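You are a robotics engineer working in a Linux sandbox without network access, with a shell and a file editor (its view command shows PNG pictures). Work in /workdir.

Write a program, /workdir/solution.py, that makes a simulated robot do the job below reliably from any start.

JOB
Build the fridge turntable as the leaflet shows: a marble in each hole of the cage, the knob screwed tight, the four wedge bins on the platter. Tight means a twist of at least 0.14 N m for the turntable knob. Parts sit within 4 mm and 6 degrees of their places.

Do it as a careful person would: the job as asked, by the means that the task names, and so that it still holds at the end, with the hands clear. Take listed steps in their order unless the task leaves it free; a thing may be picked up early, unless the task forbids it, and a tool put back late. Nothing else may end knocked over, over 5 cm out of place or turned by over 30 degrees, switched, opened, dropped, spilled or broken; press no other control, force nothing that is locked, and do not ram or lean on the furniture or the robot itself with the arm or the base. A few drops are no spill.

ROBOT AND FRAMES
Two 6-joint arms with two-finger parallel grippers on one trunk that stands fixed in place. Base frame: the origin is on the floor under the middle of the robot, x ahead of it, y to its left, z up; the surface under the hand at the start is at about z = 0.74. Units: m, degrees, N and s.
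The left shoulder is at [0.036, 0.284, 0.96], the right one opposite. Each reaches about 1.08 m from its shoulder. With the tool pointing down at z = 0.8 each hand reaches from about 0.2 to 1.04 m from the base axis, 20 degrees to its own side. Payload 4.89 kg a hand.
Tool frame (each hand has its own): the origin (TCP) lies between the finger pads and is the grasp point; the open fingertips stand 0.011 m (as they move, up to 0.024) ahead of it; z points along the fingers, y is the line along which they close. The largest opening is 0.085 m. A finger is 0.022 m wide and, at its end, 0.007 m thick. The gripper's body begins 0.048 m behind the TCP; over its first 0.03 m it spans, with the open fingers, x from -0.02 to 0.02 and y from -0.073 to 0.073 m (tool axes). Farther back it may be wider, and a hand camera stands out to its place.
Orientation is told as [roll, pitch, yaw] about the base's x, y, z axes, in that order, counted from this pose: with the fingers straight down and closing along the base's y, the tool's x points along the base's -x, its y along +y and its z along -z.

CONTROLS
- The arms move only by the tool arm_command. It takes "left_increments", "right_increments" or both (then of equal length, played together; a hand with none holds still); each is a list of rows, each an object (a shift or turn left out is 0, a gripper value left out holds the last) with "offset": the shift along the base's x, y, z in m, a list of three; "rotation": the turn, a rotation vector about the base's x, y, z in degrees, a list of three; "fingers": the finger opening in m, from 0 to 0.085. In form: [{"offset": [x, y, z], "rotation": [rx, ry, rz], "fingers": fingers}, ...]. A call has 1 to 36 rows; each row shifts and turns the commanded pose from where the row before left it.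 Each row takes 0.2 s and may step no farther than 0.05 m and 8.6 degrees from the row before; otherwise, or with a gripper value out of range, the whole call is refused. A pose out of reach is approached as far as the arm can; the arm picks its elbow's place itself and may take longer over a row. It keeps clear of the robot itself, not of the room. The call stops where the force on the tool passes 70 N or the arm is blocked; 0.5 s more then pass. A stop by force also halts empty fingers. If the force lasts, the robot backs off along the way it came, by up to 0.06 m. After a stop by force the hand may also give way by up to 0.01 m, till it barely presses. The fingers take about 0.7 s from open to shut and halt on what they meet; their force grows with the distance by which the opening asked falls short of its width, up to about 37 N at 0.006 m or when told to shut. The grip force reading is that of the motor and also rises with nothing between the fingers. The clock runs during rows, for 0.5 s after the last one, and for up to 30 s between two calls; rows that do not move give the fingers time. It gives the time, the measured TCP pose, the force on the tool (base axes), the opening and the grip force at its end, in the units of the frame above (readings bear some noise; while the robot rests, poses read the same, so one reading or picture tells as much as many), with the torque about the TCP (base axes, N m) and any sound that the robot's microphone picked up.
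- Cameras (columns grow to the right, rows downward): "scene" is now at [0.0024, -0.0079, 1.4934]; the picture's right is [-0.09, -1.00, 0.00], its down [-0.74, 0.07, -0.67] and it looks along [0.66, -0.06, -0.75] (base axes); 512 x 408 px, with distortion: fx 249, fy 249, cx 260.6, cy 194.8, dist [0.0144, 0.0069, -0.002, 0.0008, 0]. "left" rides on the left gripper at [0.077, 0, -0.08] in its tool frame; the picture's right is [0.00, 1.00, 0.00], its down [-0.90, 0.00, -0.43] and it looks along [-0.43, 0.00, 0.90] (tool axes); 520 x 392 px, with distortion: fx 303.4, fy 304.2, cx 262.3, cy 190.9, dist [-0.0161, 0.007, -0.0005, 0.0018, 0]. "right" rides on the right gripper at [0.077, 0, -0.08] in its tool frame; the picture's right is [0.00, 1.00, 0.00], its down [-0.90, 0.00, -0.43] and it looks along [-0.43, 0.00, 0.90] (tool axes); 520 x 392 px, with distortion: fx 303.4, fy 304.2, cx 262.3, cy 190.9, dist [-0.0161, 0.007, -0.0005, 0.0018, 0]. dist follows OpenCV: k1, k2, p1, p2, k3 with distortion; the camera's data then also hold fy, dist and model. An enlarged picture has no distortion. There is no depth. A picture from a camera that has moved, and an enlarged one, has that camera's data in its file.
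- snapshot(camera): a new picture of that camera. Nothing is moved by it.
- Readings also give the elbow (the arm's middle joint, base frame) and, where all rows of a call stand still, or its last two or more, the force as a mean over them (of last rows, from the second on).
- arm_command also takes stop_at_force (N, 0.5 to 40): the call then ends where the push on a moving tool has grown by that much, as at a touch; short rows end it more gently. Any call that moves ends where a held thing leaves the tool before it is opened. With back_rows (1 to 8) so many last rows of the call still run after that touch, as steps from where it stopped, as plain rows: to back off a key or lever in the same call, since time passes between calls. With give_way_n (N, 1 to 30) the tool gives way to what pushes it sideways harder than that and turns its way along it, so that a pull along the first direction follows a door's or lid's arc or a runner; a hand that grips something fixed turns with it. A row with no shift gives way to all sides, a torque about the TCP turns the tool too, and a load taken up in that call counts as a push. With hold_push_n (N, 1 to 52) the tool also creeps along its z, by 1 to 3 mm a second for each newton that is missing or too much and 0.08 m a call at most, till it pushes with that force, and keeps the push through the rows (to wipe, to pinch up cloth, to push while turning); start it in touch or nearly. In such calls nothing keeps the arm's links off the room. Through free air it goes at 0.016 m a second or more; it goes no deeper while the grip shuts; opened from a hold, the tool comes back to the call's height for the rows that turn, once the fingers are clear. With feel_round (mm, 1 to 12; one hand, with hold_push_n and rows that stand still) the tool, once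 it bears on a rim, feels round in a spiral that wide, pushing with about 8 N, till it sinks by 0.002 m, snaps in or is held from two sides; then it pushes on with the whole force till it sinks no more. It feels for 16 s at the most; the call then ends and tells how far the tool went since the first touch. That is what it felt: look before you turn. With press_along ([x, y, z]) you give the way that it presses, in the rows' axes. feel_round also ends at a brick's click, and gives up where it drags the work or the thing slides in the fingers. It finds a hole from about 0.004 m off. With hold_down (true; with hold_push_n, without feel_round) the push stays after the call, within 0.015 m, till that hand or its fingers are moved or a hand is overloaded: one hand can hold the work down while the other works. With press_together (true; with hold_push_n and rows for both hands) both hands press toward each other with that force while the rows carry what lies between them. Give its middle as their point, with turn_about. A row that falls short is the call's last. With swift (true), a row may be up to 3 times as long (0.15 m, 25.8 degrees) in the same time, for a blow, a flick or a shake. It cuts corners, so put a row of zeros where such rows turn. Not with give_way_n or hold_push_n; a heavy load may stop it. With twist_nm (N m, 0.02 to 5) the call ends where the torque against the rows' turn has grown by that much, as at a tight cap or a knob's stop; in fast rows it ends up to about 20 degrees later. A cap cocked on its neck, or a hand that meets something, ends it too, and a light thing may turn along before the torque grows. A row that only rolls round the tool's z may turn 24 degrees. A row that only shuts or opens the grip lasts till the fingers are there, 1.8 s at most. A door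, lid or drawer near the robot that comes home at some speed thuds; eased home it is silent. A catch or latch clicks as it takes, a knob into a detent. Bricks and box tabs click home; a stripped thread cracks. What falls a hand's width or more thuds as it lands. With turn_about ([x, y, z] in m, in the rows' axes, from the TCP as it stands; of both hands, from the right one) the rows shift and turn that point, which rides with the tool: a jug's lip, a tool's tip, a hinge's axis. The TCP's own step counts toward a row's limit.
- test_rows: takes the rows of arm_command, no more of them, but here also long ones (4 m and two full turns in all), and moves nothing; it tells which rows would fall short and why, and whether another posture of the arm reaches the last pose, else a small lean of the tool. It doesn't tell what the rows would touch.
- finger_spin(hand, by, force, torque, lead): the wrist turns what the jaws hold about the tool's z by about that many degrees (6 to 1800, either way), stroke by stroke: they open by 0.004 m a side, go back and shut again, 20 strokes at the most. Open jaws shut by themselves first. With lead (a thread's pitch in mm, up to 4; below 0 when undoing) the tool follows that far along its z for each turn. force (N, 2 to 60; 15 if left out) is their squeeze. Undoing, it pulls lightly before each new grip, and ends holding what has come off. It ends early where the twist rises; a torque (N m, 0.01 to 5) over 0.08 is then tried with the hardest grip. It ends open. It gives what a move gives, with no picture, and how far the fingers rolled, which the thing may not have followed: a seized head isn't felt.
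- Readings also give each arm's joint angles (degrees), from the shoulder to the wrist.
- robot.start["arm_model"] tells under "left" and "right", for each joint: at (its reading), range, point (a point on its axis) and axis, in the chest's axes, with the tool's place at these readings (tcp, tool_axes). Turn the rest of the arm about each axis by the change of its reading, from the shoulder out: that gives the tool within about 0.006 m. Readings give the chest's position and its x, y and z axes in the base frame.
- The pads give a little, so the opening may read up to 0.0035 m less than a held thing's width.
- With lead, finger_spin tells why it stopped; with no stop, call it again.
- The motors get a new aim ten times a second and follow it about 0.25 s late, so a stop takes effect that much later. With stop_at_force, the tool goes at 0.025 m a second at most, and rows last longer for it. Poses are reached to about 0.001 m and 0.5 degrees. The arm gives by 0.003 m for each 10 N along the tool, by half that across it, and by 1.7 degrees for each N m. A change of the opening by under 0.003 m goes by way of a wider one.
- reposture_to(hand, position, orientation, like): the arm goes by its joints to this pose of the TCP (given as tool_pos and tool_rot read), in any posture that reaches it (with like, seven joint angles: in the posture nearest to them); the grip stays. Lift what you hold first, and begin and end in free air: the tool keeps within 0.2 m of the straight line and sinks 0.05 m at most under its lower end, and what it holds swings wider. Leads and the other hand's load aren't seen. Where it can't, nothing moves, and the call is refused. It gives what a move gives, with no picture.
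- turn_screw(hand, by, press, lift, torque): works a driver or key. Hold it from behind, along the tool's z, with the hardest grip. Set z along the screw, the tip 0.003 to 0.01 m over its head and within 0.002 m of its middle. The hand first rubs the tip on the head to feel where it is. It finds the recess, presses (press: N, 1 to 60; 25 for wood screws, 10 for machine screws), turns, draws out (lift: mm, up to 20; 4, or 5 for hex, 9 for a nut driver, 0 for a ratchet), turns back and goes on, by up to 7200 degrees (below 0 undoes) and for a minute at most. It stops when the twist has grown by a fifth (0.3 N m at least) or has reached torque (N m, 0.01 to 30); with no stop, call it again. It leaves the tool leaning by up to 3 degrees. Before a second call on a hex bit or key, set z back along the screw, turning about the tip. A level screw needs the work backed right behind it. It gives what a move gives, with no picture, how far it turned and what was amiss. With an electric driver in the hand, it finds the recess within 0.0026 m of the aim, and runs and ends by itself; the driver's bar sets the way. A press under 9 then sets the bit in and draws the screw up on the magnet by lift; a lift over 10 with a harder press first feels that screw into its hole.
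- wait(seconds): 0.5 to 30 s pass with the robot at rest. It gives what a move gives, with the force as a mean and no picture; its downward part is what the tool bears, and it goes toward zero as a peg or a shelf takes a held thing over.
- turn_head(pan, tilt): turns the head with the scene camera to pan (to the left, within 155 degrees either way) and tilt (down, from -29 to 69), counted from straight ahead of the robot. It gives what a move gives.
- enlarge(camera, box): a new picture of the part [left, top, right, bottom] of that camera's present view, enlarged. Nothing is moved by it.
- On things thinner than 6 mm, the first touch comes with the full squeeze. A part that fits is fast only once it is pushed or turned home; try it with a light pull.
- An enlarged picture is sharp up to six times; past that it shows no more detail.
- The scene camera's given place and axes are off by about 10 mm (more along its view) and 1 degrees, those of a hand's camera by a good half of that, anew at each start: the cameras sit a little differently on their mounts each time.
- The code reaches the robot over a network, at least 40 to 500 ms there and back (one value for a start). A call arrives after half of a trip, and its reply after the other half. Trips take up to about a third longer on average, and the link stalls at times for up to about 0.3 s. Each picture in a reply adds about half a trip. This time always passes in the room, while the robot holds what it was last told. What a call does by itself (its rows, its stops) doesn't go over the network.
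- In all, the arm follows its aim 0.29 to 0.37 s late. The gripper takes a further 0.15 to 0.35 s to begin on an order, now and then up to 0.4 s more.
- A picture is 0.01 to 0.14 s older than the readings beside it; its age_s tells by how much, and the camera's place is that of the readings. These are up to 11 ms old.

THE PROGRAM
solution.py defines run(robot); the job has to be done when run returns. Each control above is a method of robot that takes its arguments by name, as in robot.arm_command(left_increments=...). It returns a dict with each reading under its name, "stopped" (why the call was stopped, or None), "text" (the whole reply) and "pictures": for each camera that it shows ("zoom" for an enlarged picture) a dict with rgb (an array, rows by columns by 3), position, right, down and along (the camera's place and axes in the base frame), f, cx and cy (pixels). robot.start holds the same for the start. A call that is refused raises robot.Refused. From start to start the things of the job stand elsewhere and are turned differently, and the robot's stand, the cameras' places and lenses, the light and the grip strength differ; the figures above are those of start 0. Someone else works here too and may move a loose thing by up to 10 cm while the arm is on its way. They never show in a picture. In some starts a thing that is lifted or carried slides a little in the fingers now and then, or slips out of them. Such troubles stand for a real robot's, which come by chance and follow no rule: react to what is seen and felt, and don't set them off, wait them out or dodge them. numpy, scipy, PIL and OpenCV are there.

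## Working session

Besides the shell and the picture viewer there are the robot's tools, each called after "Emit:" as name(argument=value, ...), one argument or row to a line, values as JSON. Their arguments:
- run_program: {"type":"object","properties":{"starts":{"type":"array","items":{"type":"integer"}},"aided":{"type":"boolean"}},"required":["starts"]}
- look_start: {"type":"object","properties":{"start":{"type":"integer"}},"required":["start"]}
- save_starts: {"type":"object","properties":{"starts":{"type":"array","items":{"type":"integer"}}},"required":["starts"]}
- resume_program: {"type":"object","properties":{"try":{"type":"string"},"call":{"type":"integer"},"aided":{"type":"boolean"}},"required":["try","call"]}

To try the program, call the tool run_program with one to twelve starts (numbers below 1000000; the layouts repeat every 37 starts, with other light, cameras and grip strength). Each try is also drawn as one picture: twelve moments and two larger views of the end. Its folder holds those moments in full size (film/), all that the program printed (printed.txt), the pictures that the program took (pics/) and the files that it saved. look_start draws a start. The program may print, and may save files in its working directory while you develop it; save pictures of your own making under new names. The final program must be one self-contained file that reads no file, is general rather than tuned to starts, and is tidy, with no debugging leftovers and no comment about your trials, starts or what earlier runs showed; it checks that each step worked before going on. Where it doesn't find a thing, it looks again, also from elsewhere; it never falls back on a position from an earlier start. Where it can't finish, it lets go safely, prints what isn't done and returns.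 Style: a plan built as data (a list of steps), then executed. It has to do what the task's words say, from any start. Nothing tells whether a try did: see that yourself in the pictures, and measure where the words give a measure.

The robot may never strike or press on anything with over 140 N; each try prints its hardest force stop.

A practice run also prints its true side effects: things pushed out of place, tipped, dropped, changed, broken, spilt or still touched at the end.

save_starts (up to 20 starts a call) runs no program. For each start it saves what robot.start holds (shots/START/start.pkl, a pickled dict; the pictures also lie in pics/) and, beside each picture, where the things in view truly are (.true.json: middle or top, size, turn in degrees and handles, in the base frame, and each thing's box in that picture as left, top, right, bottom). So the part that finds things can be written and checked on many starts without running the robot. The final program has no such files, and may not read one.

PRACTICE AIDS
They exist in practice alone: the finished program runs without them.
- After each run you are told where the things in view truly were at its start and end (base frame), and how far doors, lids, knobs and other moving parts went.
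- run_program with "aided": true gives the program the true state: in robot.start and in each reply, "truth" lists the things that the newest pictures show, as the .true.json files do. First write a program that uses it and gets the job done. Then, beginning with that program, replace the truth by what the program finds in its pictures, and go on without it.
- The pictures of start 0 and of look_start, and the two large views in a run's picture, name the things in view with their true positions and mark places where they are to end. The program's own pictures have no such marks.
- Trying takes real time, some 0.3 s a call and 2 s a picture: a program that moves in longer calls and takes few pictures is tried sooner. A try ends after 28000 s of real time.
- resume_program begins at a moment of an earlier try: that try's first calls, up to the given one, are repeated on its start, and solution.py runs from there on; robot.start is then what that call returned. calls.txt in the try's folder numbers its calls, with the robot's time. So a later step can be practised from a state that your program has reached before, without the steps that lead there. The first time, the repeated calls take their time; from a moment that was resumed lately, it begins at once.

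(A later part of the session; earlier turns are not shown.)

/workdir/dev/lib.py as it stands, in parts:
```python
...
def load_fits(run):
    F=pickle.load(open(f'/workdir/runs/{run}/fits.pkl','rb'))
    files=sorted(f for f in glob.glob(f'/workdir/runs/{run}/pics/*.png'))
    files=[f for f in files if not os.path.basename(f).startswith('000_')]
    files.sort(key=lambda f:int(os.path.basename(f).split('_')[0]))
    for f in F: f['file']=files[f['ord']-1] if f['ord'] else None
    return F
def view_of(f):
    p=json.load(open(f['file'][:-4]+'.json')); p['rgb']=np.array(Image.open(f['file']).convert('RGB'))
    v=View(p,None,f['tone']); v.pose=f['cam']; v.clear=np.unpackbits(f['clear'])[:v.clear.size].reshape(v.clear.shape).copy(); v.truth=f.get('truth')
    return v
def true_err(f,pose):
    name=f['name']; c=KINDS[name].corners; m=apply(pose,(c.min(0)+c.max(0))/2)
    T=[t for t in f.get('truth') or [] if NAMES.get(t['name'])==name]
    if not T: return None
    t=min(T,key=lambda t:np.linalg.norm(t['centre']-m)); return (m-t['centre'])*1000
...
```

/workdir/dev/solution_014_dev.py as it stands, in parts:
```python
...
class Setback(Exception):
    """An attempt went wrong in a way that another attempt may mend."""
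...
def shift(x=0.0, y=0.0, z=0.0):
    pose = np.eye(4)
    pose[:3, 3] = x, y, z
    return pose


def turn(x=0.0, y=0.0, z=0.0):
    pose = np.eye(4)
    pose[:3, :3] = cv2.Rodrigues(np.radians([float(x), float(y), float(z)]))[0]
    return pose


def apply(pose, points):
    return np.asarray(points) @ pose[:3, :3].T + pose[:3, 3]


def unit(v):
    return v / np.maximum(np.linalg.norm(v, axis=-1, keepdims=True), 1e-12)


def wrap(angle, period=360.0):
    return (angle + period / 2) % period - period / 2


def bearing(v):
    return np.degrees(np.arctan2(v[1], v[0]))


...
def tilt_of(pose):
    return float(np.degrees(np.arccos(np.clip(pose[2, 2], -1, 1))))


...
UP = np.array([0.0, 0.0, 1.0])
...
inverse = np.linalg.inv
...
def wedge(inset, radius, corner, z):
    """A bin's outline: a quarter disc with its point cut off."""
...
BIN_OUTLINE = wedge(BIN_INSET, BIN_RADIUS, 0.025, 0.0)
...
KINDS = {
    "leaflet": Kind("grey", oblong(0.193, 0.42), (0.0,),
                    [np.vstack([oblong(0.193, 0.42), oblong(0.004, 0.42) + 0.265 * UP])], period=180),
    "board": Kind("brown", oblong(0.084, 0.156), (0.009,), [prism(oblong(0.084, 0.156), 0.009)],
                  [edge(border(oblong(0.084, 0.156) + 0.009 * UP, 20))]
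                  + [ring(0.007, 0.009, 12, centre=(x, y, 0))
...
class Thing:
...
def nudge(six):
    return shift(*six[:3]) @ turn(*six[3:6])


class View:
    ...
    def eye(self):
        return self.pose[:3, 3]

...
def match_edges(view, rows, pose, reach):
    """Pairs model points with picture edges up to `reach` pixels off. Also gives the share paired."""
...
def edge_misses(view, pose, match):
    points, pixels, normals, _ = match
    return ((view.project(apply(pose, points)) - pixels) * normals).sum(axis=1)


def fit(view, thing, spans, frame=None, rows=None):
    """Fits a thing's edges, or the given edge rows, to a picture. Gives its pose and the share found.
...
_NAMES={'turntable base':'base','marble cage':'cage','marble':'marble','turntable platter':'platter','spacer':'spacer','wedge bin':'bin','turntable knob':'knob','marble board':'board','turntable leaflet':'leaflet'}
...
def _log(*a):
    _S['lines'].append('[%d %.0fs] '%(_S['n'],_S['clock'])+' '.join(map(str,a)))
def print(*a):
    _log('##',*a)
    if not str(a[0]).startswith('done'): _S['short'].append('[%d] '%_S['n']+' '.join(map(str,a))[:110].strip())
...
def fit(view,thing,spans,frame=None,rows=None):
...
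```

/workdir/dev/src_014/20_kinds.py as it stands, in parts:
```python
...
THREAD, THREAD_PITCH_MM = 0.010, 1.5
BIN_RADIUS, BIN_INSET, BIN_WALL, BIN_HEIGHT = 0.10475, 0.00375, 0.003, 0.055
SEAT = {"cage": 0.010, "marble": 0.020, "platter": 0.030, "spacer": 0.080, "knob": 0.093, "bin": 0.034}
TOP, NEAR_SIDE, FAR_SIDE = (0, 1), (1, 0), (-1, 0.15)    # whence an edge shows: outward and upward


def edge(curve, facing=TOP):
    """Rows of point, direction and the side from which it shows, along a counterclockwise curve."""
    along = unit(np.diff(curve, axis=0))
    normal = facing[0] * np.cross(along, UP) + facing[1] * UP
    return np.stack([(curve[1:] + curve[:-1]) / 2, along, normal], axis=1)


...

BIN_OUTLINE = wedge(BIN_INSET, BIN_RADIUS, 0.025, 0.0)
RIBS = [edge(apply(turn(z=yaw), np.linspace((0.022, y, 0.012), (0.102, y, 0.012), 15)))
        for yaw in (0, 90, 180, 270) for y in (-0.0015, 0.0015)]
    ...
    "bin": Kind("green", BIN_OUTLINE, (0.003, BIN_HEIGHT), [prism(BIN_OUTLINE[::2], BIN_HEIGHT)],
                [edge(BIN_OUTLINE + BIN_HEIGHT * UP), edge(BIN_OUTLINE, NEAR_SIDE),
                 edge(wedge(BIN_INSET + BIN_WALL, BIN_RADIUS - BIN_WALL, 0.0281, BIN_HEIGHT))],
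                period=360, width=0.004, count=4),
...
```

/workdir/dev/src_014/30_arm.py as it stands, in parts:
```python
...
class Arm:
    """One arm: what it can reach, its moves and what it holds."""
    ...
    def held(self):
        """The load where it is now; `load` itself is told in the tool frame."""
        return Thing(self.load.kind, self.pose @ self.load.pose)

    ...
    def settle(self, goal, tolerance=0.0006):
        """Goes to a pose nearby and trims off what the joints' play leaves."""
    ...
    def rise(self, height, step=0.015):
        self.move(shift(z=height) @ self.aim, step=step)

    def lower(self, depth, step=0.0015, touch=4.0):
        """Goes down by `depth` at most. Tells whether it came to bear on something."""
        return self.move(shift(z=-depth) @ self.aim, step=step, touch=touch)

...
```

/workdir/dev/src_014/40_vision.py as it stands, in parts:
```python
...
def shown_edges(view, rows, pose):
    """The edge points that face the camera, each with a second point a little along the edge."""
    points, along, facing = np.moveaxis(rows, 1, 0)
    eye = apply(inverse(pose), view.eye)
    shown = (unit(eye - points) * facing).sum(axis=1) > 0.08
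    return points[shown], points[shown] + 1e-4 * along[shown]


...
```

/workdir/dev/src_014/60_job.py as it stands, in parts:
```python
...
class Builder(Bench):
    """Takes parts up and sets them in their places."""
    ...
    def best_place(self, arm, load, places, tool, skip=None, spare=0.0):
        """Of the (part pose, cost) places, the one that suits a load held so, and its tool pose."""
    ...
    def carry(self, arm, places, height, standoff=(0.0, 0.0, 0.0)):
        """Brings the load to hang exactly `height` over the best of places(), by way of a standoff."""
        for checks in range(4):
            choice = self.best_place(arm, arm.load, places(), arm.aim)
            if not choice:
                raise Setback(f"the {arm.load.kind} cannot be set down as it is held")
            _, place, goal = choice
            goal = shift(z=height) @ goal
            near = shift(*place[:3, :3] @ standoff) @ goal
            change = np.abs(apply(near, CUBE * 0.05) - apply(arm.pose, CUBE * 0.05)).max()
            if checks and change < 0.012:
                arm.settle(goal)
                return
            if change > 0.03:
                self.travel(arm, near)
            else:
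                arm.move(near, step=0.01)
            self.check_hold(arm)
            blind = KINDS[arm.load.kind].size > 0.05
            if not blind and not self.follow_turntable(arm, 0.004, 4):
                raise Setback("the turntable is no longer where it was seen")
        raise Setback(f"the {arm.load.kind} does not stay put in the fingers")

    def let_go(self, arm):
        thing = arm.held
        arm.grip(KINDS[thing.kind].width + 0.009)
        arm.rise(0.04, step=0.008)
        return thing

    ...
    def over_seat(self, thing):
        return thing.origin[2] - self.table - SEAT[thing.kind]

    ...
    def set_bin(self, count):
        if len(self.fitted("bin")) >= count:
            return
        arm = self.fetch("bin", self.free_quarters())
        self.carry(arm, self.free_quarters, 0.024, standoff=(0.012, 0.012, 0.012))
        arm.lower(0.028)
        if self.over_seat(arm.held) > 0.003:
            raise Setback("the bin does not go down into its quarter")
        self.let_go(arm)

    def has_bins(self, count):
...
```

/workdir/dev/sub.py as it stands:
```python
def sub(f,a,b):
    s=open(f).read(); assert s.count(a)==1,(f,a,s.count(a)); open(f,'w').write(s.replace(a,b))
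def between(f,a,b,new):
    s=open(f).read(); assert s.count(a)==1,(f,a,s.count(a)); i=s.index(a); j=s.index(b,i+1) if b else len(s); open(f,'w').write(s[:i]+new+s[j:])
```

View /workdir/view/a.png

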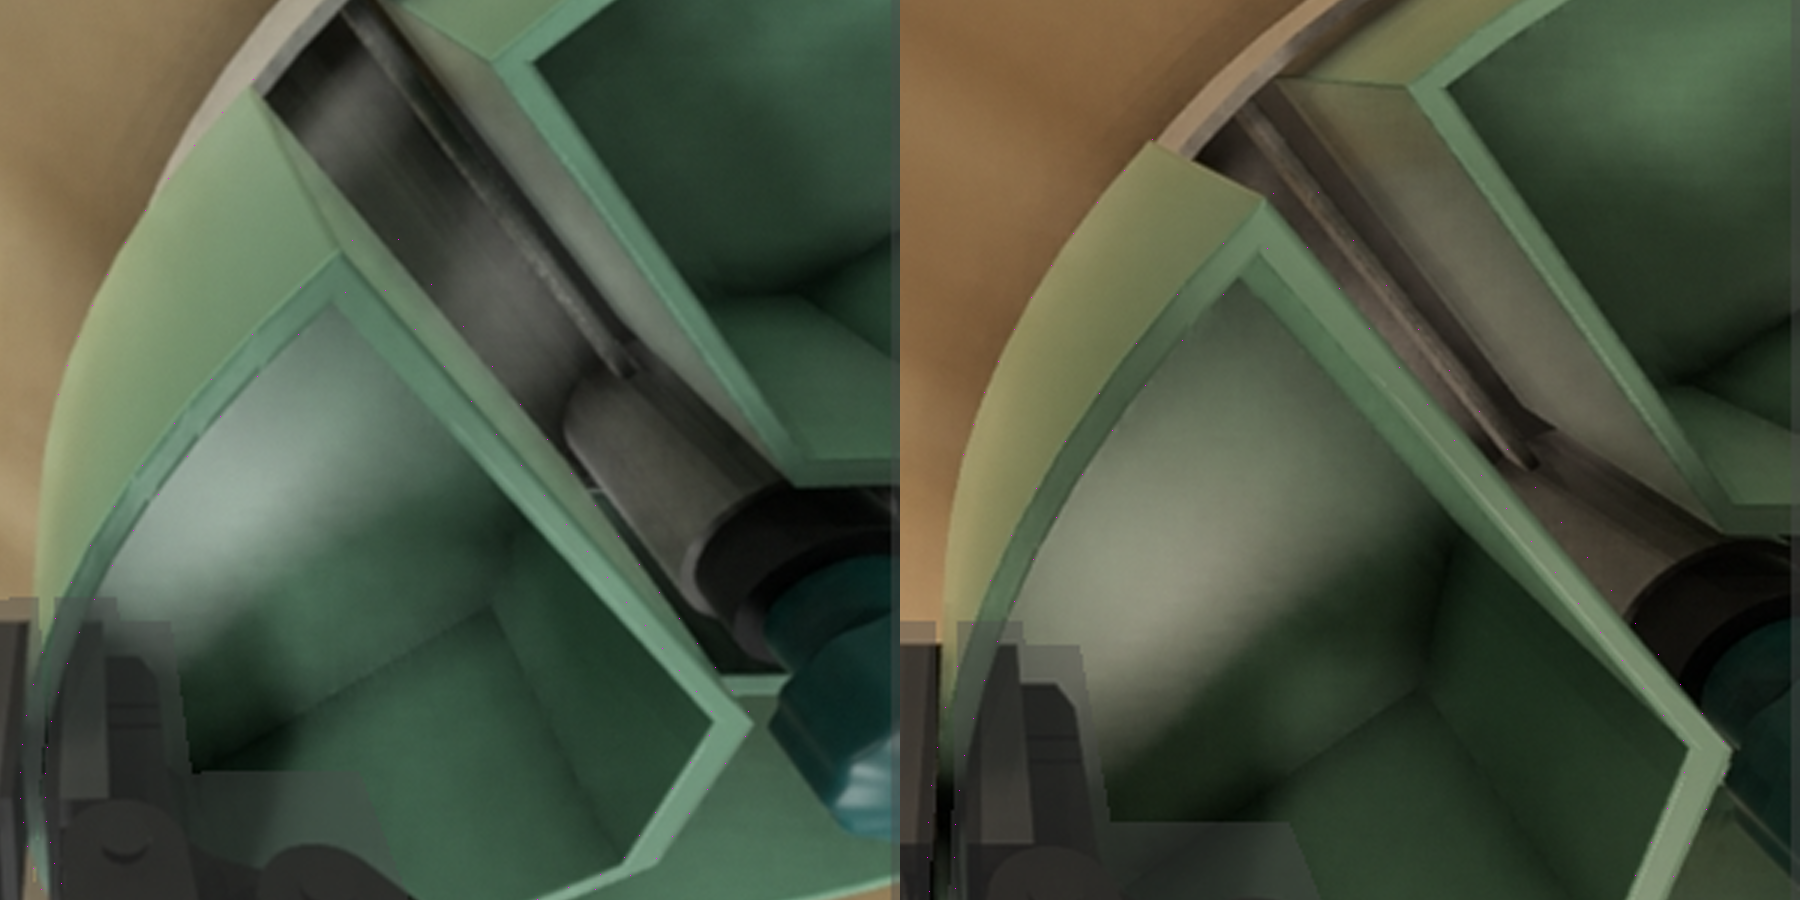

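```bash
cd /workdir && cat > dev/binfit.py <<'E'
exec(open('/workdir/dev/lib.py').read())
import os
if not os.path.exists('/tmp/binfits.pkl'):
    L=[]
    for d in sorted(glob.glob('/workdir/runs/01[0134]*')):
        run=os.path.basename(d)
        for k,f in enumerate(load_fits(run)):
            if f['name']=='bin' and f['who'][1] in('check_hold','measure') and f['q']>0.4: f['id']=(run,k); L.append(f)
    pickle.dump(L,open('/tmp/binfits.pkl','wb'))
L=pickle.load(open('/tmp/binfits.pkl','rb'))
from multiprocessing import Pool
def one(f):
    v=view_of(f); spans=f['spans']
    p,q=fit(v,Thing('bin',f['guess']),spans,f['frame'])
    e=true_err(f,p); ye=None
    if e is not None:
        c=KINDS['bin'].corners; m=apply(p,(c.min(0)+c.max(0))/2)
        t=min([t for t in f['truth'] if t['name']=='wedge bin'],key=lambda t:np.linalg.norm(t['centre']-m)); ye=wrap(bearing(p[:3,0])-t['yaw'])
    d=apply(p,BIN_OUTLINE)-apply(f['guess'],BIN_OUTLINE)
    return f['id'],f['who'][0],q,e,ye,np.linalg.norm(d[:,:2],axis=1).max()*1000,wrap(bearing(p[:3,0])-bearing(f['guess'][:3,0])),tilt_of(p)
cv2.setNumThreads(0)
R=Pool(os.cpu_count()).map(one,L)
for who in ('inspect','take','carry'):
    r=[x for x in R if x[1]==who]; a=[x for x in r if x[3] is not None]
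    print(who,len(r),'q',np.percentile([x[2] for x in r],[0,10,50]),'xyerr',np.percentile([np.hypot(*x[3][:2]) for x in a],[50,90,100]),'yawerr',np.percentile([abs(x[4]) for x in a],[50,90,100]),'dyaw',np.percentile([abs(x[6]) for x in r],[50,90,100]))
for x in R:
    if x[1]!='inspect' and (x[5]>2.5 or x[2]<0.65): print(x[0],x[1],'q %.2f'%x[2],x[3],x[4] and round(x[4],1),'maxmove %.1f dyaw %.1f tilt %.1f'%x[5:])
E
nproc; time python3 dev/binfit.py
```

```text
2
inspect 104 q [0.75 0.87 0.97] xyerr [0.58 1.16 1.36] yawerr [0.24 0.72 1.03] dyaw [1.98 3.93 5.74]
take 102 q [0.49 0.77 0.86] xyerr [0.62 1.18 1.38] yawerr [0.25 0.68 1.14] dyaw [0.1  0.21 0.51]
carry 101 q [0.63 0.83 0.94] xyerr [0.69 1.73 2.7 ] yawerr [0.33 0.84 3.15] dyaw [0.47 1.36 4.52]
('010_start0', 143) carry q 0.92 [-1.37 -1.57  0.16] -0.6 maxmove 2.9 dyaw -0.5 tilt 1.6
('011_start2', 135) carry q 0.93 [-0.81  1.61 -0.25] 0.5 maxmove 2.9 dyaw 1.7 tilt 0.5
('013_start11', 147) carry q 0.97 [ 0.3   0.07 -0.07] 0.3 maxmove 7.7 dyaw 4.5 tilt 0.7
('013_start11', 165) carry q 0.90 [-0.59  0.65 -1.08] -0.1 maxmove 4.7 dyaw -2.4 tilt 1.2
('013_start6', 251) carry q 0.63 [ 1.74  0.88 -0.44] -3.2 maxmove 4.1 dyaw -1.7 tilt 0.3
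('013_start9', 204) take q 0.62 [-0.2   0.69  0.53] -0.2 maxmove 0.4 dyaw -0.0 tilt 0.0
('013_start9', 205) carry q 0.82 [ 0.28  2.68 -0.64] 0.1 maxmove 3.2 dyaw -1.2 tilt 1.4
('014_start37', 149) carry q 0.88 None None maxmove 3.0 dyaw -0.2 tilt 0.6
('014_start37', 177) carry q 0.75 None None maxmove 5.3 dyaw -2.6 tilt 0.8
('014_start37', 198) carry q 0.75 None None maxmove 2.6 dyaw 1.7 tilt 1.5
('014_start38', 145) take q 0.49 None None maxmove 0.2 dyaw 0.1 tilt 0.0
('014_start38', 161) take q 0.61 None None maxmove 2.7 dyaw 0.4 tilt 0.0
('014_start38', 162) carry q 0.96 None None maxmove 4.0 dyaw 1.9 tilt 3.3
('014_start39', 167) carry q 0.88 None None maxmove 2.5 dyaw -0.3 tilt 2.6
('014_start39', 178) carry q 0.94 None None maxmove 2.8 dyaw -0.7 tilt 0.1
('014_start40', 148) carry q 0.82 None None maxmove 2.8 dyaw 1.1 tilt 2.4
('014_start42', 160) carry q 0.99 None None maxmove 2.7 dyaw 0.7 tilt 0.4
('014_start43', 157) carry q 0.94 None None maxmove 6.4 dyaw -4.1 tilt 1.5
('014_start7', 143) carry q 0.91 None None maxmove 4.0 dyaw 2.7 tilt 0.2
('014_start8', 157) carry q 0.92 None None maxmove 3.9 dyaw 1.4 tilt 1.4
real	0m43.446s
user	1m17.792s
sys	0m5.178s
```

```bash
cd /workdir && python3 - <<'E'
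exec(open('dev/sub.py').read())
J='src/60_job.py';B='src/50_bench.py';V='src/40_vision.py';K='src/20_kinds.py';A='src/30_arm.py'
sub(K,'''TOP, NEAR_SIDE, FAR_SIDE = (0, 1), (1, 0), (-1, 0.15)    # whence an edge shows: outward and upward
''','''# The side from which an edge shows, as outward and upward parts.
TOP, NEAR_SIDE, FAR_SIDE, ANY_SIDE = (0, 1), (1, 0), (-1, 0.15), (0, 0)
''')
sub(K,'''RIBS = [''','''BIN_UPRIGHTS = np.array([(BIN_OUTLINE[corner] + z * UP, UP, edge(BIN_OUTLINE, NEAR_SIDE)[corner - back, 2])
                         for corner in (0, 30, 46, 52) for back in (0, 1) for z in np.linspace(0.006, 0.049, 6)])
RIBS = [''')
sub(K,"[edge(BIN_OUTLINE + BIN_HEIGHT * UP), edge(BIN_OUTLINE, NEAR_SIDE),","[edge(BIN_OUTLINE + BIN_HEIGHT * UP, ANY_SIDE), edge(BIN_OUTLINE, NEAR_SIDE), BIN_UPRIGHTS,")
sub(V,"    shown = (unit(eye - points) * facing).sum(axis=1) > 0.08\n","    shown = (unit(eye - points) * facing).sum(axis=1) >= 0.08 * facing.any(axis=1)\n")
sub('dev/binfit.py','''    p,q=fit(v,Thing('bin',f['guess']),spans,f['frame'])
''','''    frame=f['frame']
    if frame is not None:
        pads=apply(inverse(f['guess']),frame[:3,3])
        if np.hypot(*pads[:2])>0.09: frame=f['guess']@shift(z=pads[2])@turn(z=bearing(pads)-90); spans=eval(sys.argv[1])
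    p,q=fit(v,Thing('bin',f['guess']),spans,frame)
''')
E
python3 dev/binfit.py "(0,0.001,0.008,1,10,5)"
```

```text
inspect 104 q [0.72 0.84 0.97] xyerr [0.59 1.16 1.36] yawerr [0.24 0.72 1.03] dyaw [1.98 3.93 5.75]
take 102 q [0.47 0.77 0.87] xyerr [0.63 1.17 1.37] yawerr [0.24 0.68 1.15] dyaw [0.09 0.21 0.62]
carry 101 q [0.52 0.67 0.81] xyerr [1.03 2.42 3.73] yawerr [0.58 1.33 4.01] dyaw [0.21 0.97 3.54]
('011_start2', 135) carry q 0.62 [ 1.74  2.2  -3.75] -1.5 maxmove 4.6 dyaw -0.3 tilt 4.3
('011_start3', 137) carry q 0.70 [-1.69  1.06  1.  ] 0.4 maxmove 2.9 dyaw 0.6 tilt 1.0
('011_start4', 120) carry q 0.67 [ 1.24  2.19 -1.07] 0.6 maxmove 4.9 dyaw 1.0 tilt 4.7
('011_start4', 147) carry q 0.81 [-0.66  3.46 -4.31] 0.6 maxmove 4.8 dyaw 0.8 tilt 2.7
('013_start10', 167) carry q 0.64 [-0.89 -0.13  0.06] 0.9 maxmove 0.9 dyaw 0.5 tilt 0.3
('013_start11', 147) carry q 0.57 [-0.64  1.11 -1.41] -0.7 maxmove 7.8 dyaw 3.5 tilt 2.3
('013_start11', 165) carry q 0.67 [ 0.01  2.87 -2.58] 0.8 maxmove 7.3 dyaw -1.5 tilt 5.7
('013_start4', 136) carry q 0.86 [-1.27  0.73 -3.19] 2.1 maxmove 5.2 dyaw 0.4 tilt 6.7
('013_start4', 146) carry q 0.70 [-2.36  0.32  1.92] 0.1 maxmove 3.9 dyaw 0.5 tilt 2.3
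('013_start5', 171) carry q 0.64 [0.46 0.   1.17] 0.6 maxmove 0.8 dyaw -0.1 tilt 0.9
('013_start6', 221) carry q 0.63 [ 0.9  -1.13  1.08] -1.6 maxmove 1.5 dyaw -0.3 tilt 1.7
('013_start6', 251) carry q 0.52 [ 2.8   2.46 -0.93] -4.0 maxmove 6.0 dyaw -2.6 tilt 3.3
('013_start7', 149) carry q 0.84 [-1.11  0.11 -0.81] 0.6 maxmove 2.6 dyaw -0.0 tilt 2.9
('013_start7', 159) carry q 0.60 [ 1.77 -1.44 -3.95] -1.1 maxmove 3.5 dyaw 0.1 tilt 3.2
('013_start9', 205) carry q 0.77 [ 0.39  2.04 -0.81] 0.0 maxmove 3.2 dyaw -1.3 tilt 2.0
('014_start37', 149) carry q 0.72 None None maxmove 3.1 dyaw 1.3 tilt 1.1
('014_start38', 137) carry q 0.65 None None maxmove 2.6 dyaw 0.5 tilt 0.6
('014_start38', 145) take q 0.47 None None maxmove 0.2 dyaw 0.1 tilt 0.0
('014_start38', 161) take q 0.51 None None maxmove 3.0 dyaw -0.6 tilt 0.0
('014_start38', 162) carry q 0.68 None None maxmove 5.3 dyaw 2.0 tilt 1.0
('014_start39', 151) carry q 0.63 None None maxmove 1.9 dyaw 0.2 tilt 1.3
('014_start39', 167) carry q 0.83 None None maxmove 2.6 dyaw -0.4 tilt 2.6
('014_start39', 178) carry q 0.89 None None maxmove 2.9 dyaw -0.3 tilt 1.0
('014_start40', 160) carry q 0.73 None None maxmove 2.9 dyaw -0.0 tilt 3.0
('014_start42', 132) carry q 0.68 None None maxmove 2.9 dyaw 0.4 tilt 2.6
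('014_start43', 137) carry q 0.73 None None maxmove 4.1 dyaw 0.3 tilt 3.0
('014_start43', 157) carry q 0.80 None None maxmove 6.8 dyaw -3.5 tilt 0.4
('014_start7', 143) carry q 0.72 None None maxmove 3.6 dyaw 1.5 tilt 0.4
('014_start8', 157) carry q 0.77 None None maxmove 4.3 dyaw 1.2 tilt 2.0
```

```bash
cd /workdir && sed -i "s/^R=Pool/L=[f for f in L if f['who'][0]=='carry'] if len(sys.argv)<3 else L\nR=Pool/; s/for who in ('inspect','take','carry'):/for who in sorted({x[1] for x in R}):/; s/if np.hypot(\*pads\[:2\])>0.09:/if eval(sys.argv[1]) and np.hypot(*pads[:2])>0.09:/" dev/binfit.py; python3 dev/binfit.py "(0.002,0.001,0.008,1,10,5)" | cut -c1-110; python3 dev/binfit.py None | cut -c1-110
```

```text
carry 101 q [0.62 0.84 0.92] xyerr [0.64 1.63 2.63] yawerr [0.34 0.83 2.86] dyaw [0.46 1.2  4.5 ]
('010_start0', 143) carry q 0.88 [-1.47 -1.81 -0.15] -0.0 maxmove 2.8 dyaw 0.1 tilt 1.9
('011_start2', 135) carry q 0.89 [-0.7   1.46 -0.16] 0.5 maxmove 2.6 dyaw 1.7 tilt 0.2
('011_start3', 137) carry q 0.87 [ 2.03  0.58 -0.67] 0.4 maxmove 2.9 dyaw 0.6 tilt 1.5
('013_start11', 147) carry q 0.94 [ 0.28  0.04 -0.08] 0.3 maxmove 7.6 dyaw 4.5 tilt 0.7
('013_start11', 165) carry q 0.91 [-0.7   0.31 -0.95] -0.2 maxmove 4.4 dyaw -2.5 tilt 0.5
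('013_start6', 251) carry q 0.62 [ 1.51  0.66 -0.43] -2.9 maxmove 3.6 dyaw -1.4 tilt 0.6
('013_start9', 205) carry q 0.73 [ 0.21  2.62 -0.67] 0.3 maxmove 2.9 dyaw -1.0 tilt 1.5
('014_start37', 149) carry q 0.86 None None maxmove 3.2 dyaw 0.4 tilt 0.8
('014_start37', 177) carry q 0.70 None None maxmove 2.6 dyaw -0.5 tilt 2.3
('014_start38', 162) carry q 0.77 None None maxmove 6.3 dyaw 4.0 tilt 1.2
('014_start39', 167) carry q 0.83 None None maxmove 2.6 dyaw -0.4 tilt 2.6
('014_start39', 178) carry q 0.91 None None maxmove 2.8 dyaw -0.8 tilt 0.2
('014_start40', 148) carry q 0.84 None None maxmove 2.5 dyaw 1.1 tilt 2.1
('014_start42', 160) carry q 0.99 None None maxmove 2.7 dyaw 0.8 tilt 0.1
('014_start43', 157) carry q 0.93 None None maxmove 6.4 dyaw -4.1 tilt 1.5
('014_start7', 143) carry q 0.91 None None maxmove 3.9 dyaw 2.7 tilt 0.3
('014_start8', 157) carry q 0.95 None None maxmove 3.6 dyaw 1.3 tilt 0.7
carry 101 q [0.69 0.84 0.92] xyerr [0.64 1.58 2.63] yawerr [0.34 0.79 1.13] dyaw [0.47 1.19 4.5 ]
('010_start0', 143) carry q 0.88 [-1.47 -1.8  -0.15] -0.0 maxmove 2.8 dyaw 0.1 tilt 1.9
('011_start2', 135) carry q 0.89 [-0.69  1.5  -0.23] 0.5 maxmove 2.7 dyaw 1.8 tilt 0.3
('011_start3', 137) carry q 0.89 [ 1.97  0.59 -0.65] 0.4 maxmove 2.8 dyaw 0.6 tilt 1.4
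('013_start11', 147) carry q 0.94 [ 0.3   0.03 -0.06] 0.3 maxmove 7.6 dyaw 4.5 tilt 0.7
('013_start11', 165) carry q 0.91 [-0.7   0.31 -0.95] -0.2 maxmove 4.3 dyaw -2.5 tilt 0.5
('013_start6', 251) carry q 0.91 [ 0.3  -0.69 -1.24] -0.7 maxmove 3.6 dyaw 0.7 tilt 0.3
('013_start9', 205) carry q 0.76 [ 0.19  2.63 -0.7 ] 0.3 maxmove 2.9 dyaw -1.0 tilt 1.5
('014_start37', 149) carry q 0.86 None None maxmove 3.1 dyaw 0.4 tilt 0.8
('014_start37', 177) carry q 0.70 None None maxmove 2.6 dyaw -0.5 tilt 2.3
('014_start38', 162) carry q 0.69 None None maxmove 5.5 dyaw 2.9 tilt 1.0
('014_start39', 167) carry q 0.83 None None maxmove 2.6 dyaw -0.4 tilt 2.6
('014_start39', 178) carry q 0.91 None None maxmove 2.8 dyaw -0.8 tilt 0.2
('014_start40', 148) carry q 0.84 None None maxmove 2.6 dyaw 1.1 tilt 2.1
('014_start42', 160) carry q 0.99 None None maxmove 2.7 dyaw 0.8 tilt 0.1
('014_start43', 157) carry q 0.93 None None maxmove 6.4 dyaw -4.1 tilt 1.5
('014_start7', 143) carry q 0.91 None None maxmove 3.9 dyaw 2.7 tilt 0.3
('014_start8', 157) carry q 0.95 None None maxmove 3.6 dyaw 1.3 tilt 0.7
```

```bash
cd /workdir && cat > dev/binpar.py <<'E'
exec(open('/workdir/dev/lib.py').read())
L=pickle.load(open('/tmp/binfits.pkl','rb'))
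def model(p):
    R,I,C,W,W2,C2,H=np.array(p)/1000
    O=wedge(I,R,C,0.0)
    U=np.array([(O[c]+z*UP,UP,edge(O,NEAR_SIDE)[c-b,2]) for c in (0,30,46,52) for b in (0,1) for z in np.linspace(0.006,0.049,6)])
    return np.vstack([edge(O+H*UP,ANY_SIDE),edge(O,NEAR_SIDE),U,edge(wedge(I+W2,R-W,C2,H))])
p0=np.array([104.75,3.75,25,3,3,28.1,55.])
for who in ('inspect','take','carry'):
  D=[]
  for f in [f for f in L if f['who'][0]==who][::2]:
    v=view_of(f); D.append([v,fit(v,Thing('bin',f['guess']),f['spans'],f['frame'])[0]])
  p=p0.copy()
  for it in range(4):
    rows=model(p); dr=[(model(p+0.1*e)-rows)[:,0]*10 for e in np.eye(7)]
    Hs=np.zeros((7,7)); g=np.zeros(7); Q=[]
    for d in D:
        v,pose=d
        pose=d[1]=fit(v,Thing('bin',pose),(0.0005,0.0005,0.0005*(who=='carry'),0.3*(who=='carry'),0.3*(who=='carry'),0.3),rows=rows)[0]
        m=match_edges(v,rows,pose,2.5); idx=[np.argmin(np.abs(rows[:,0]-q).sum(1)) for q in m[0]]; Q.append(m[3])
        r=edge_misses(v,pose,m); w=1/np.sqrt(np.sqrt(1+(r/0.5)**2))
        Jp=np.array([(edge_misses(v,pose,(m[0]+x[idx]*0.1,)+m[1:])-r)*10 for x in dr]).T*w[:,None]
        free=range(6) if who=='carry' else (0,1,5)
        Jx=np.array([edge_misses(v,pose@nudge(np.eye(6)[k]*(1e-4 if k<3 else 0.1)),m)-r for k in free]).T*w[:,None]
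        P=np.eye(len(r))-Jx@np.linalg.pinv(Jx); Hs+=Jp.T@P@Jp; g+=Jp.T@P@(r*w)
    prior=np.eye(7)*1.0
    if who=='carry': a=np.array([1,-1,0,0,0,0,0.]); prior+=1e6*np.outer(a,a)
    p-=np.linalg.solve(Hs+prior,g)
  print(who,p,np.mean(Q))
E
python3 dev/binpar.py; grep -h -A12 '"wedge bin"' shots/0/pics/000_scene.true.json | tr -d ' \n' | cut -c1-300
```

```text
inspect [105.28   2.97  24.06   3.02   2.98  27.6   51.28] 0.9766793429374231
take [105.15   3.2   24.03   2.86   2.91  27.84  53.55] 0.9466523132353549
carry [104.07   3.07  23.92   2.87   2.9   27.68  53.95] 0.9568012049485427
{"time_s":0.0,"things":[{"name":"turntablebase","centre":[0.727,-0.074,0.792],"size":[0.171,0.171,0.103],"yaw":-90.0,"tilt":0,"foot_top_z":[0.74,0.843],"box":[238,167,278,201]},{"name":"marblecage","centre":[0.676,-0.291,0.749],"size":[0.151,0.151,0.018],"yaw":-95.0,"tilt":0,"foot_top_z":[0.74,0.758
```

```bash
cd /workdir && python3 - <<'E'
import json,glob
for f in sorted(glob.glob('shots/*/pics/000_scene.true.json'))[:3]:
    for t in json.load(open(f))['things']:
        if t['name']=='wedge bin' or f.startswith('shots/0/') and t['name']!='marble': print(t['name'],t['size'],t['foot_top_z'],t['centre'])
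E
```

```text
turntable base [0.171, 0.171, 0.103] [0.74, 0.843] [0.727, -0.074, 0.792]
marble cage [0.151, 0.151, 0.018] [0.74, 0.758] [0.676, -0.291, 0.749]
turntable platter [0.221, 0.221, 0.05] [0.74, 0.79] [0.692, 0.177, 0.765]
spacer [0.028, 0.027, 0.012] [0.74, 0.752] [0.929, -0.276, 0.746]
wedge bin [0.101, 0.101, 0.055] [0.74, 0.795] [0.475, -0.395, 0.767]
wedge bin [0.101, 0.101, 0.055] [0.74, 0.795] [0.825, -0.471, 0.767]
wedge bin [0.101, 0.101, 0.055] [0.74, 0.795] [0.979, 0.096, 0.767]
wedge bin [0.101, 0.101, 0.055] [0.74, 0.795] [0.935, 0.286, 0.767]
turntable knob [0.036, 0.036, 0.03] [0.74, 0.77] [0.956, -0.349, 0.755]
wedge bin [0.101, 0.101, 0.055] [0.74, 0.795] [0.697, -0.464, 0.767]
wedge bin [0.101, 0.101, 0.055] [0.74, 0.795] [0.956, -0.449, 0.767]
wedge bin [0.101, 0.101, 0.055] [0.74, 0.795] [0.852, 0.216, 0.767]
wedge bin [0.101, 0.101, 0.055] [0.74, 0.795] [0.992, 0.215, 0.767]
wedge bin [0.101, 0.101, 0.055] [0.74, 0.795] [0.596, -0.396, 0.767]
wedge bin [0.101, 0.101, 0.055] [0.74, 0.795] [0.803, -0.365, 0.767]
wedge bin [0.101, 0.101, 0.055] [0.74, 0.795] [0.904, 0.21, 0.767]
wedge bin [0.101, 0.101, 0.055] [0.74, 0.795] [0.823, 0.41, 0.767]
```

```bash
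cd /workdir && python3 - <<'E'
exec(open('dev/sub.py').read())
K='src/20_kinds.py'
sub(K,"0.10475, 0.00375, 0.003, 0.055","0.105, 0.00375, 0.003, 0.054")
sub(K,"BIN_RADIUS, 0.025, 0.0)","BIN_RADIUS, 0.0247, 0.0)")
sub(K,"0.0281, BIN_HEIGHT","0.0285, BIN_HEIGHT")
E
python3 dev/binfit.py None all | cut -c1-150
```

```text
carry 101 q [0.63 0.84 0.93] xyerr [0.63 1.43 2.24] yawerr [0.35 0.78 1.1 ] dyaw [0.48 1.18 4.42]
inspect 104 q [0.71 0.86 0.96] xyerr [0.62 0.96 1.24] yawerr [0.26 0.72 1.04] dyaw [1.98 3.92 5.7 ]
take 102 q [0.52 0.67 0.81] xyerr [0.66 1.15 1.92] yawerr [0.24 0.74 1.32] dyaw [0.17 0.35 0.65]
('010_start0', 142) take q 0.68 [ 1.78  0.73 -0.11] -0.2 maxmove 2.6 dyaw -0.4 tilt 0.0
('011_start2', 135) carry q 0.90 [-0.61  1.3   0.37] 0.6 maxmove 2.6 dyaw 1.8 tilt 0.1
('013_start11', 147) carry q 0.90 [ 0.32 -0.11  0.41] 0.2 maxmove 7.4 dyaw 4.4 tilt 0.7
('013_start11', 165) carry q 0.94 [-0.78  0.08 -0.48] -0.2 maxmove 4.3 dyaw -2.4 tilt 0.4
('013_start6', 251) carry q 0.63 [ 0.22  0.43 -0.6 ] -1.0 maxmove 3.3 dyaw 0.5 tilt 3.1
('014_start37', 148) take q 0.52 None None maxmove 1.2 dyaw -0.2 tilt 0.0
('014_start37', 177) carry q 0.71 None None maxmove 2.7 dyaw -0.5 tilt 2.4
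('014_start38', 161) take q 0.63 None None maxmove 1.3 dyaw -0.1 tilt 0.0
('014_start38', 162) carry q 0.86 None None maxmove 4.7 dyaw 3.1 tilt 1.2
('014_start38', 189) take q 0.64 None None maxmove 0.9 dyaw 0.5 tilt 0.0
('014_start39', 166) take q 0.57 None None maxmove 0.6 dyaw -0.0 tilt 0.0
('014_start39', 178) carry q 0.93 None None maxmove 2.8 dyaw -0.7 tilt 0.2
('014_start40', 148) carry q 0.85 None None maxmove 2.9 dyaw 1.1 tilt 2.1
('014_start42', 160) carry q 0.99 None None maxmove 2.7 dyaw 0.7 tilt 0.2
('014_start43', 157) carry q 0.93 None None maxmove 6.4 dyaw -4.0 tilt 1.4
('014_start7', 143) carry q 0.95 None None maxmove 4.1 dyaw 2.7 tilt 0.1
('014_start8', 157) carry q 0.91 None None maxmove 3.6 dyaw 1.3 tilt 0.7
```

```bash
cd /workdir && grep -c "feel_round" runs/01[34]*/log.txt | grep -v ":0"; python3 - <<'E'
exec(open('dev/sub.py').read())
J='src/60_job.py';B='src/50_bench.py';V='src/40_vision.py';K='src/20_kinds.py';A='src/30_arm.py'
sub(K,"0.105, 0.00375, 0.003, 0.054","0.105, 0.00375, 0.003, 0.0545")
sub(J,'''        arm.lower(0.028)
        if self.over_seat(arm.held) > 0.003:
            raise Setback("the bin does not go down into its quarter")
        self.let_go(arm)
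''','''        above, axes = arm.pose, arm.held.pose[:3, :2]
        for sidestep in SIDESTEPS:
            arm.settle(shift(*axes @ sidestep) @ above)
            arm.lower(0.028)
            if self.over_seat(arm.held) < 0.004:
                self.let_go(arm)
                return
            arm.rise(above[2, 3] - arm.pose[2, 3])
        raise Setback("the bin does not go down into its quarter")
''')
sub(J,'''TIGHT = ''','''SIDESTEPS = 0.0017 * np.array([(0, 0), (1, -1), (-1, 1), (1, 1), (-1, -1)])
TIGHT = ''')
sub(J,'''        for checks in range(4):
            choice = self.best_place(arm, arm.load, places(), arm.aim)
''','''        place = None
        for checks in range(4):
            options = [(pose, 10 * np.abs(pose - place).sum() if checks else cost) for pose, cost in places()]
            choice = self.best_place(arm, arm.load, options, arm.aim)
''')
E
cat > dev/inject.py <<'E'

# ===== fault injection (development only)
_rng=None
_DROP=dict(cage=0.5,marble=0.3,platter=0.5,spacer=0.8,knob=0.8,bin=0.5)
_flag={'drop':False,'step':None,'dropped':set()}
_co=carry_out
def carry_out(b,step):
    global _rng
    if _rng is None: _rng=np.random.default_rng(int(abs(sum(b.robot.start['left_tool_pos'])+sum(b.robot.start['left_force']))*1e4)+SEED)
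    _flag['step']=step.title; return _co(b,step)
_ca=Builder.carry
def _carry(s,arm,*a,**k):
    if _flag['step'] not in _flag['dropped']:
        _flag['dropped'].add(_flag['step']); _flag['drop']=_rng.random()<_DROP[arm.load.kind]
    return _ca(s,arm,*a,**k)
Builder.carry=_carry
_cm=Arm.command
def _command(s,rows,**o):
    if _flag['drop'] and s.load and not o:
        _flag['drop']=False; k=int(_rng.integers(0,len(rows))); kind=s.load.kind
        rows=[dict(r) for r in (rows+[{}]*6)[:k+6]]; rows[k]['fingers']=KINDS[kind].width+0.01; rows[k+3]['fingers']=0.0
        at=s.pose[:3,3]+np.sum([r.get('offset',(0,0,0)) for r in rows[:k+1]],axis=0)
        if len(rows)>36: _cm(s,rows[:-36]); rows=rows[-36:]
        r=_cm(s,rows)
        s.robot.wait(seconds=4); T=s.robot.snapshot(camera='scene').get('truth') or []
        _log('## INJECT',kind,'row',k,'at',at*1000,'v',np.array(rows[k].get('offset',(0,0,0)))*5000,[(t['centre'],t['tilt']) for t in T if _NAMES.get(t['name'])==kind])
        return r
    return _cm(s,rows,**o)
Arm.command=_command
E
cat build.sh
```

```text
runs/013_start6/log.txt:1
runs/014_start37/log.txt:2
runs/014_start46/log.txt:1
runs/014_start47/log.txt:2
runs/014_start48/log.txt:1
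#!/bin/sh
# ./build.sh [dev]
cd /workdir; if [ "$1" = dev ]; then cat src/*.py dev/debug.py $2 > solution.py; else cat src/*.py > solution.py; fi; python3 -c "exec(open('solution.py').read())" && wc -l solution.py; date
```

```bash
cd /workdir && ls && wc -l src/*.py && cat build.sh
```

```text
build.sh
dev
pics
runs
shots
solution.py
src
start0
view
   86 src/10_head.py
  167 src/20_kinds.py
  181 src/30_arm.py
  270 src/40_vision.py
  301 src/50_bench.py
  446 src/60_job.py
   54 src/90_plan.py
 1505 total
#!/bin/sh
# ./build.sh [dev]
cd /workdir; if [ "$1" = dev ]; then cat src/*.py dev/debug.py $2 > solution.py; else cat src/*.py > solution.py; fi; python3 -c "exec(open('solution.py').read())" && wc -l solution.py; date
```

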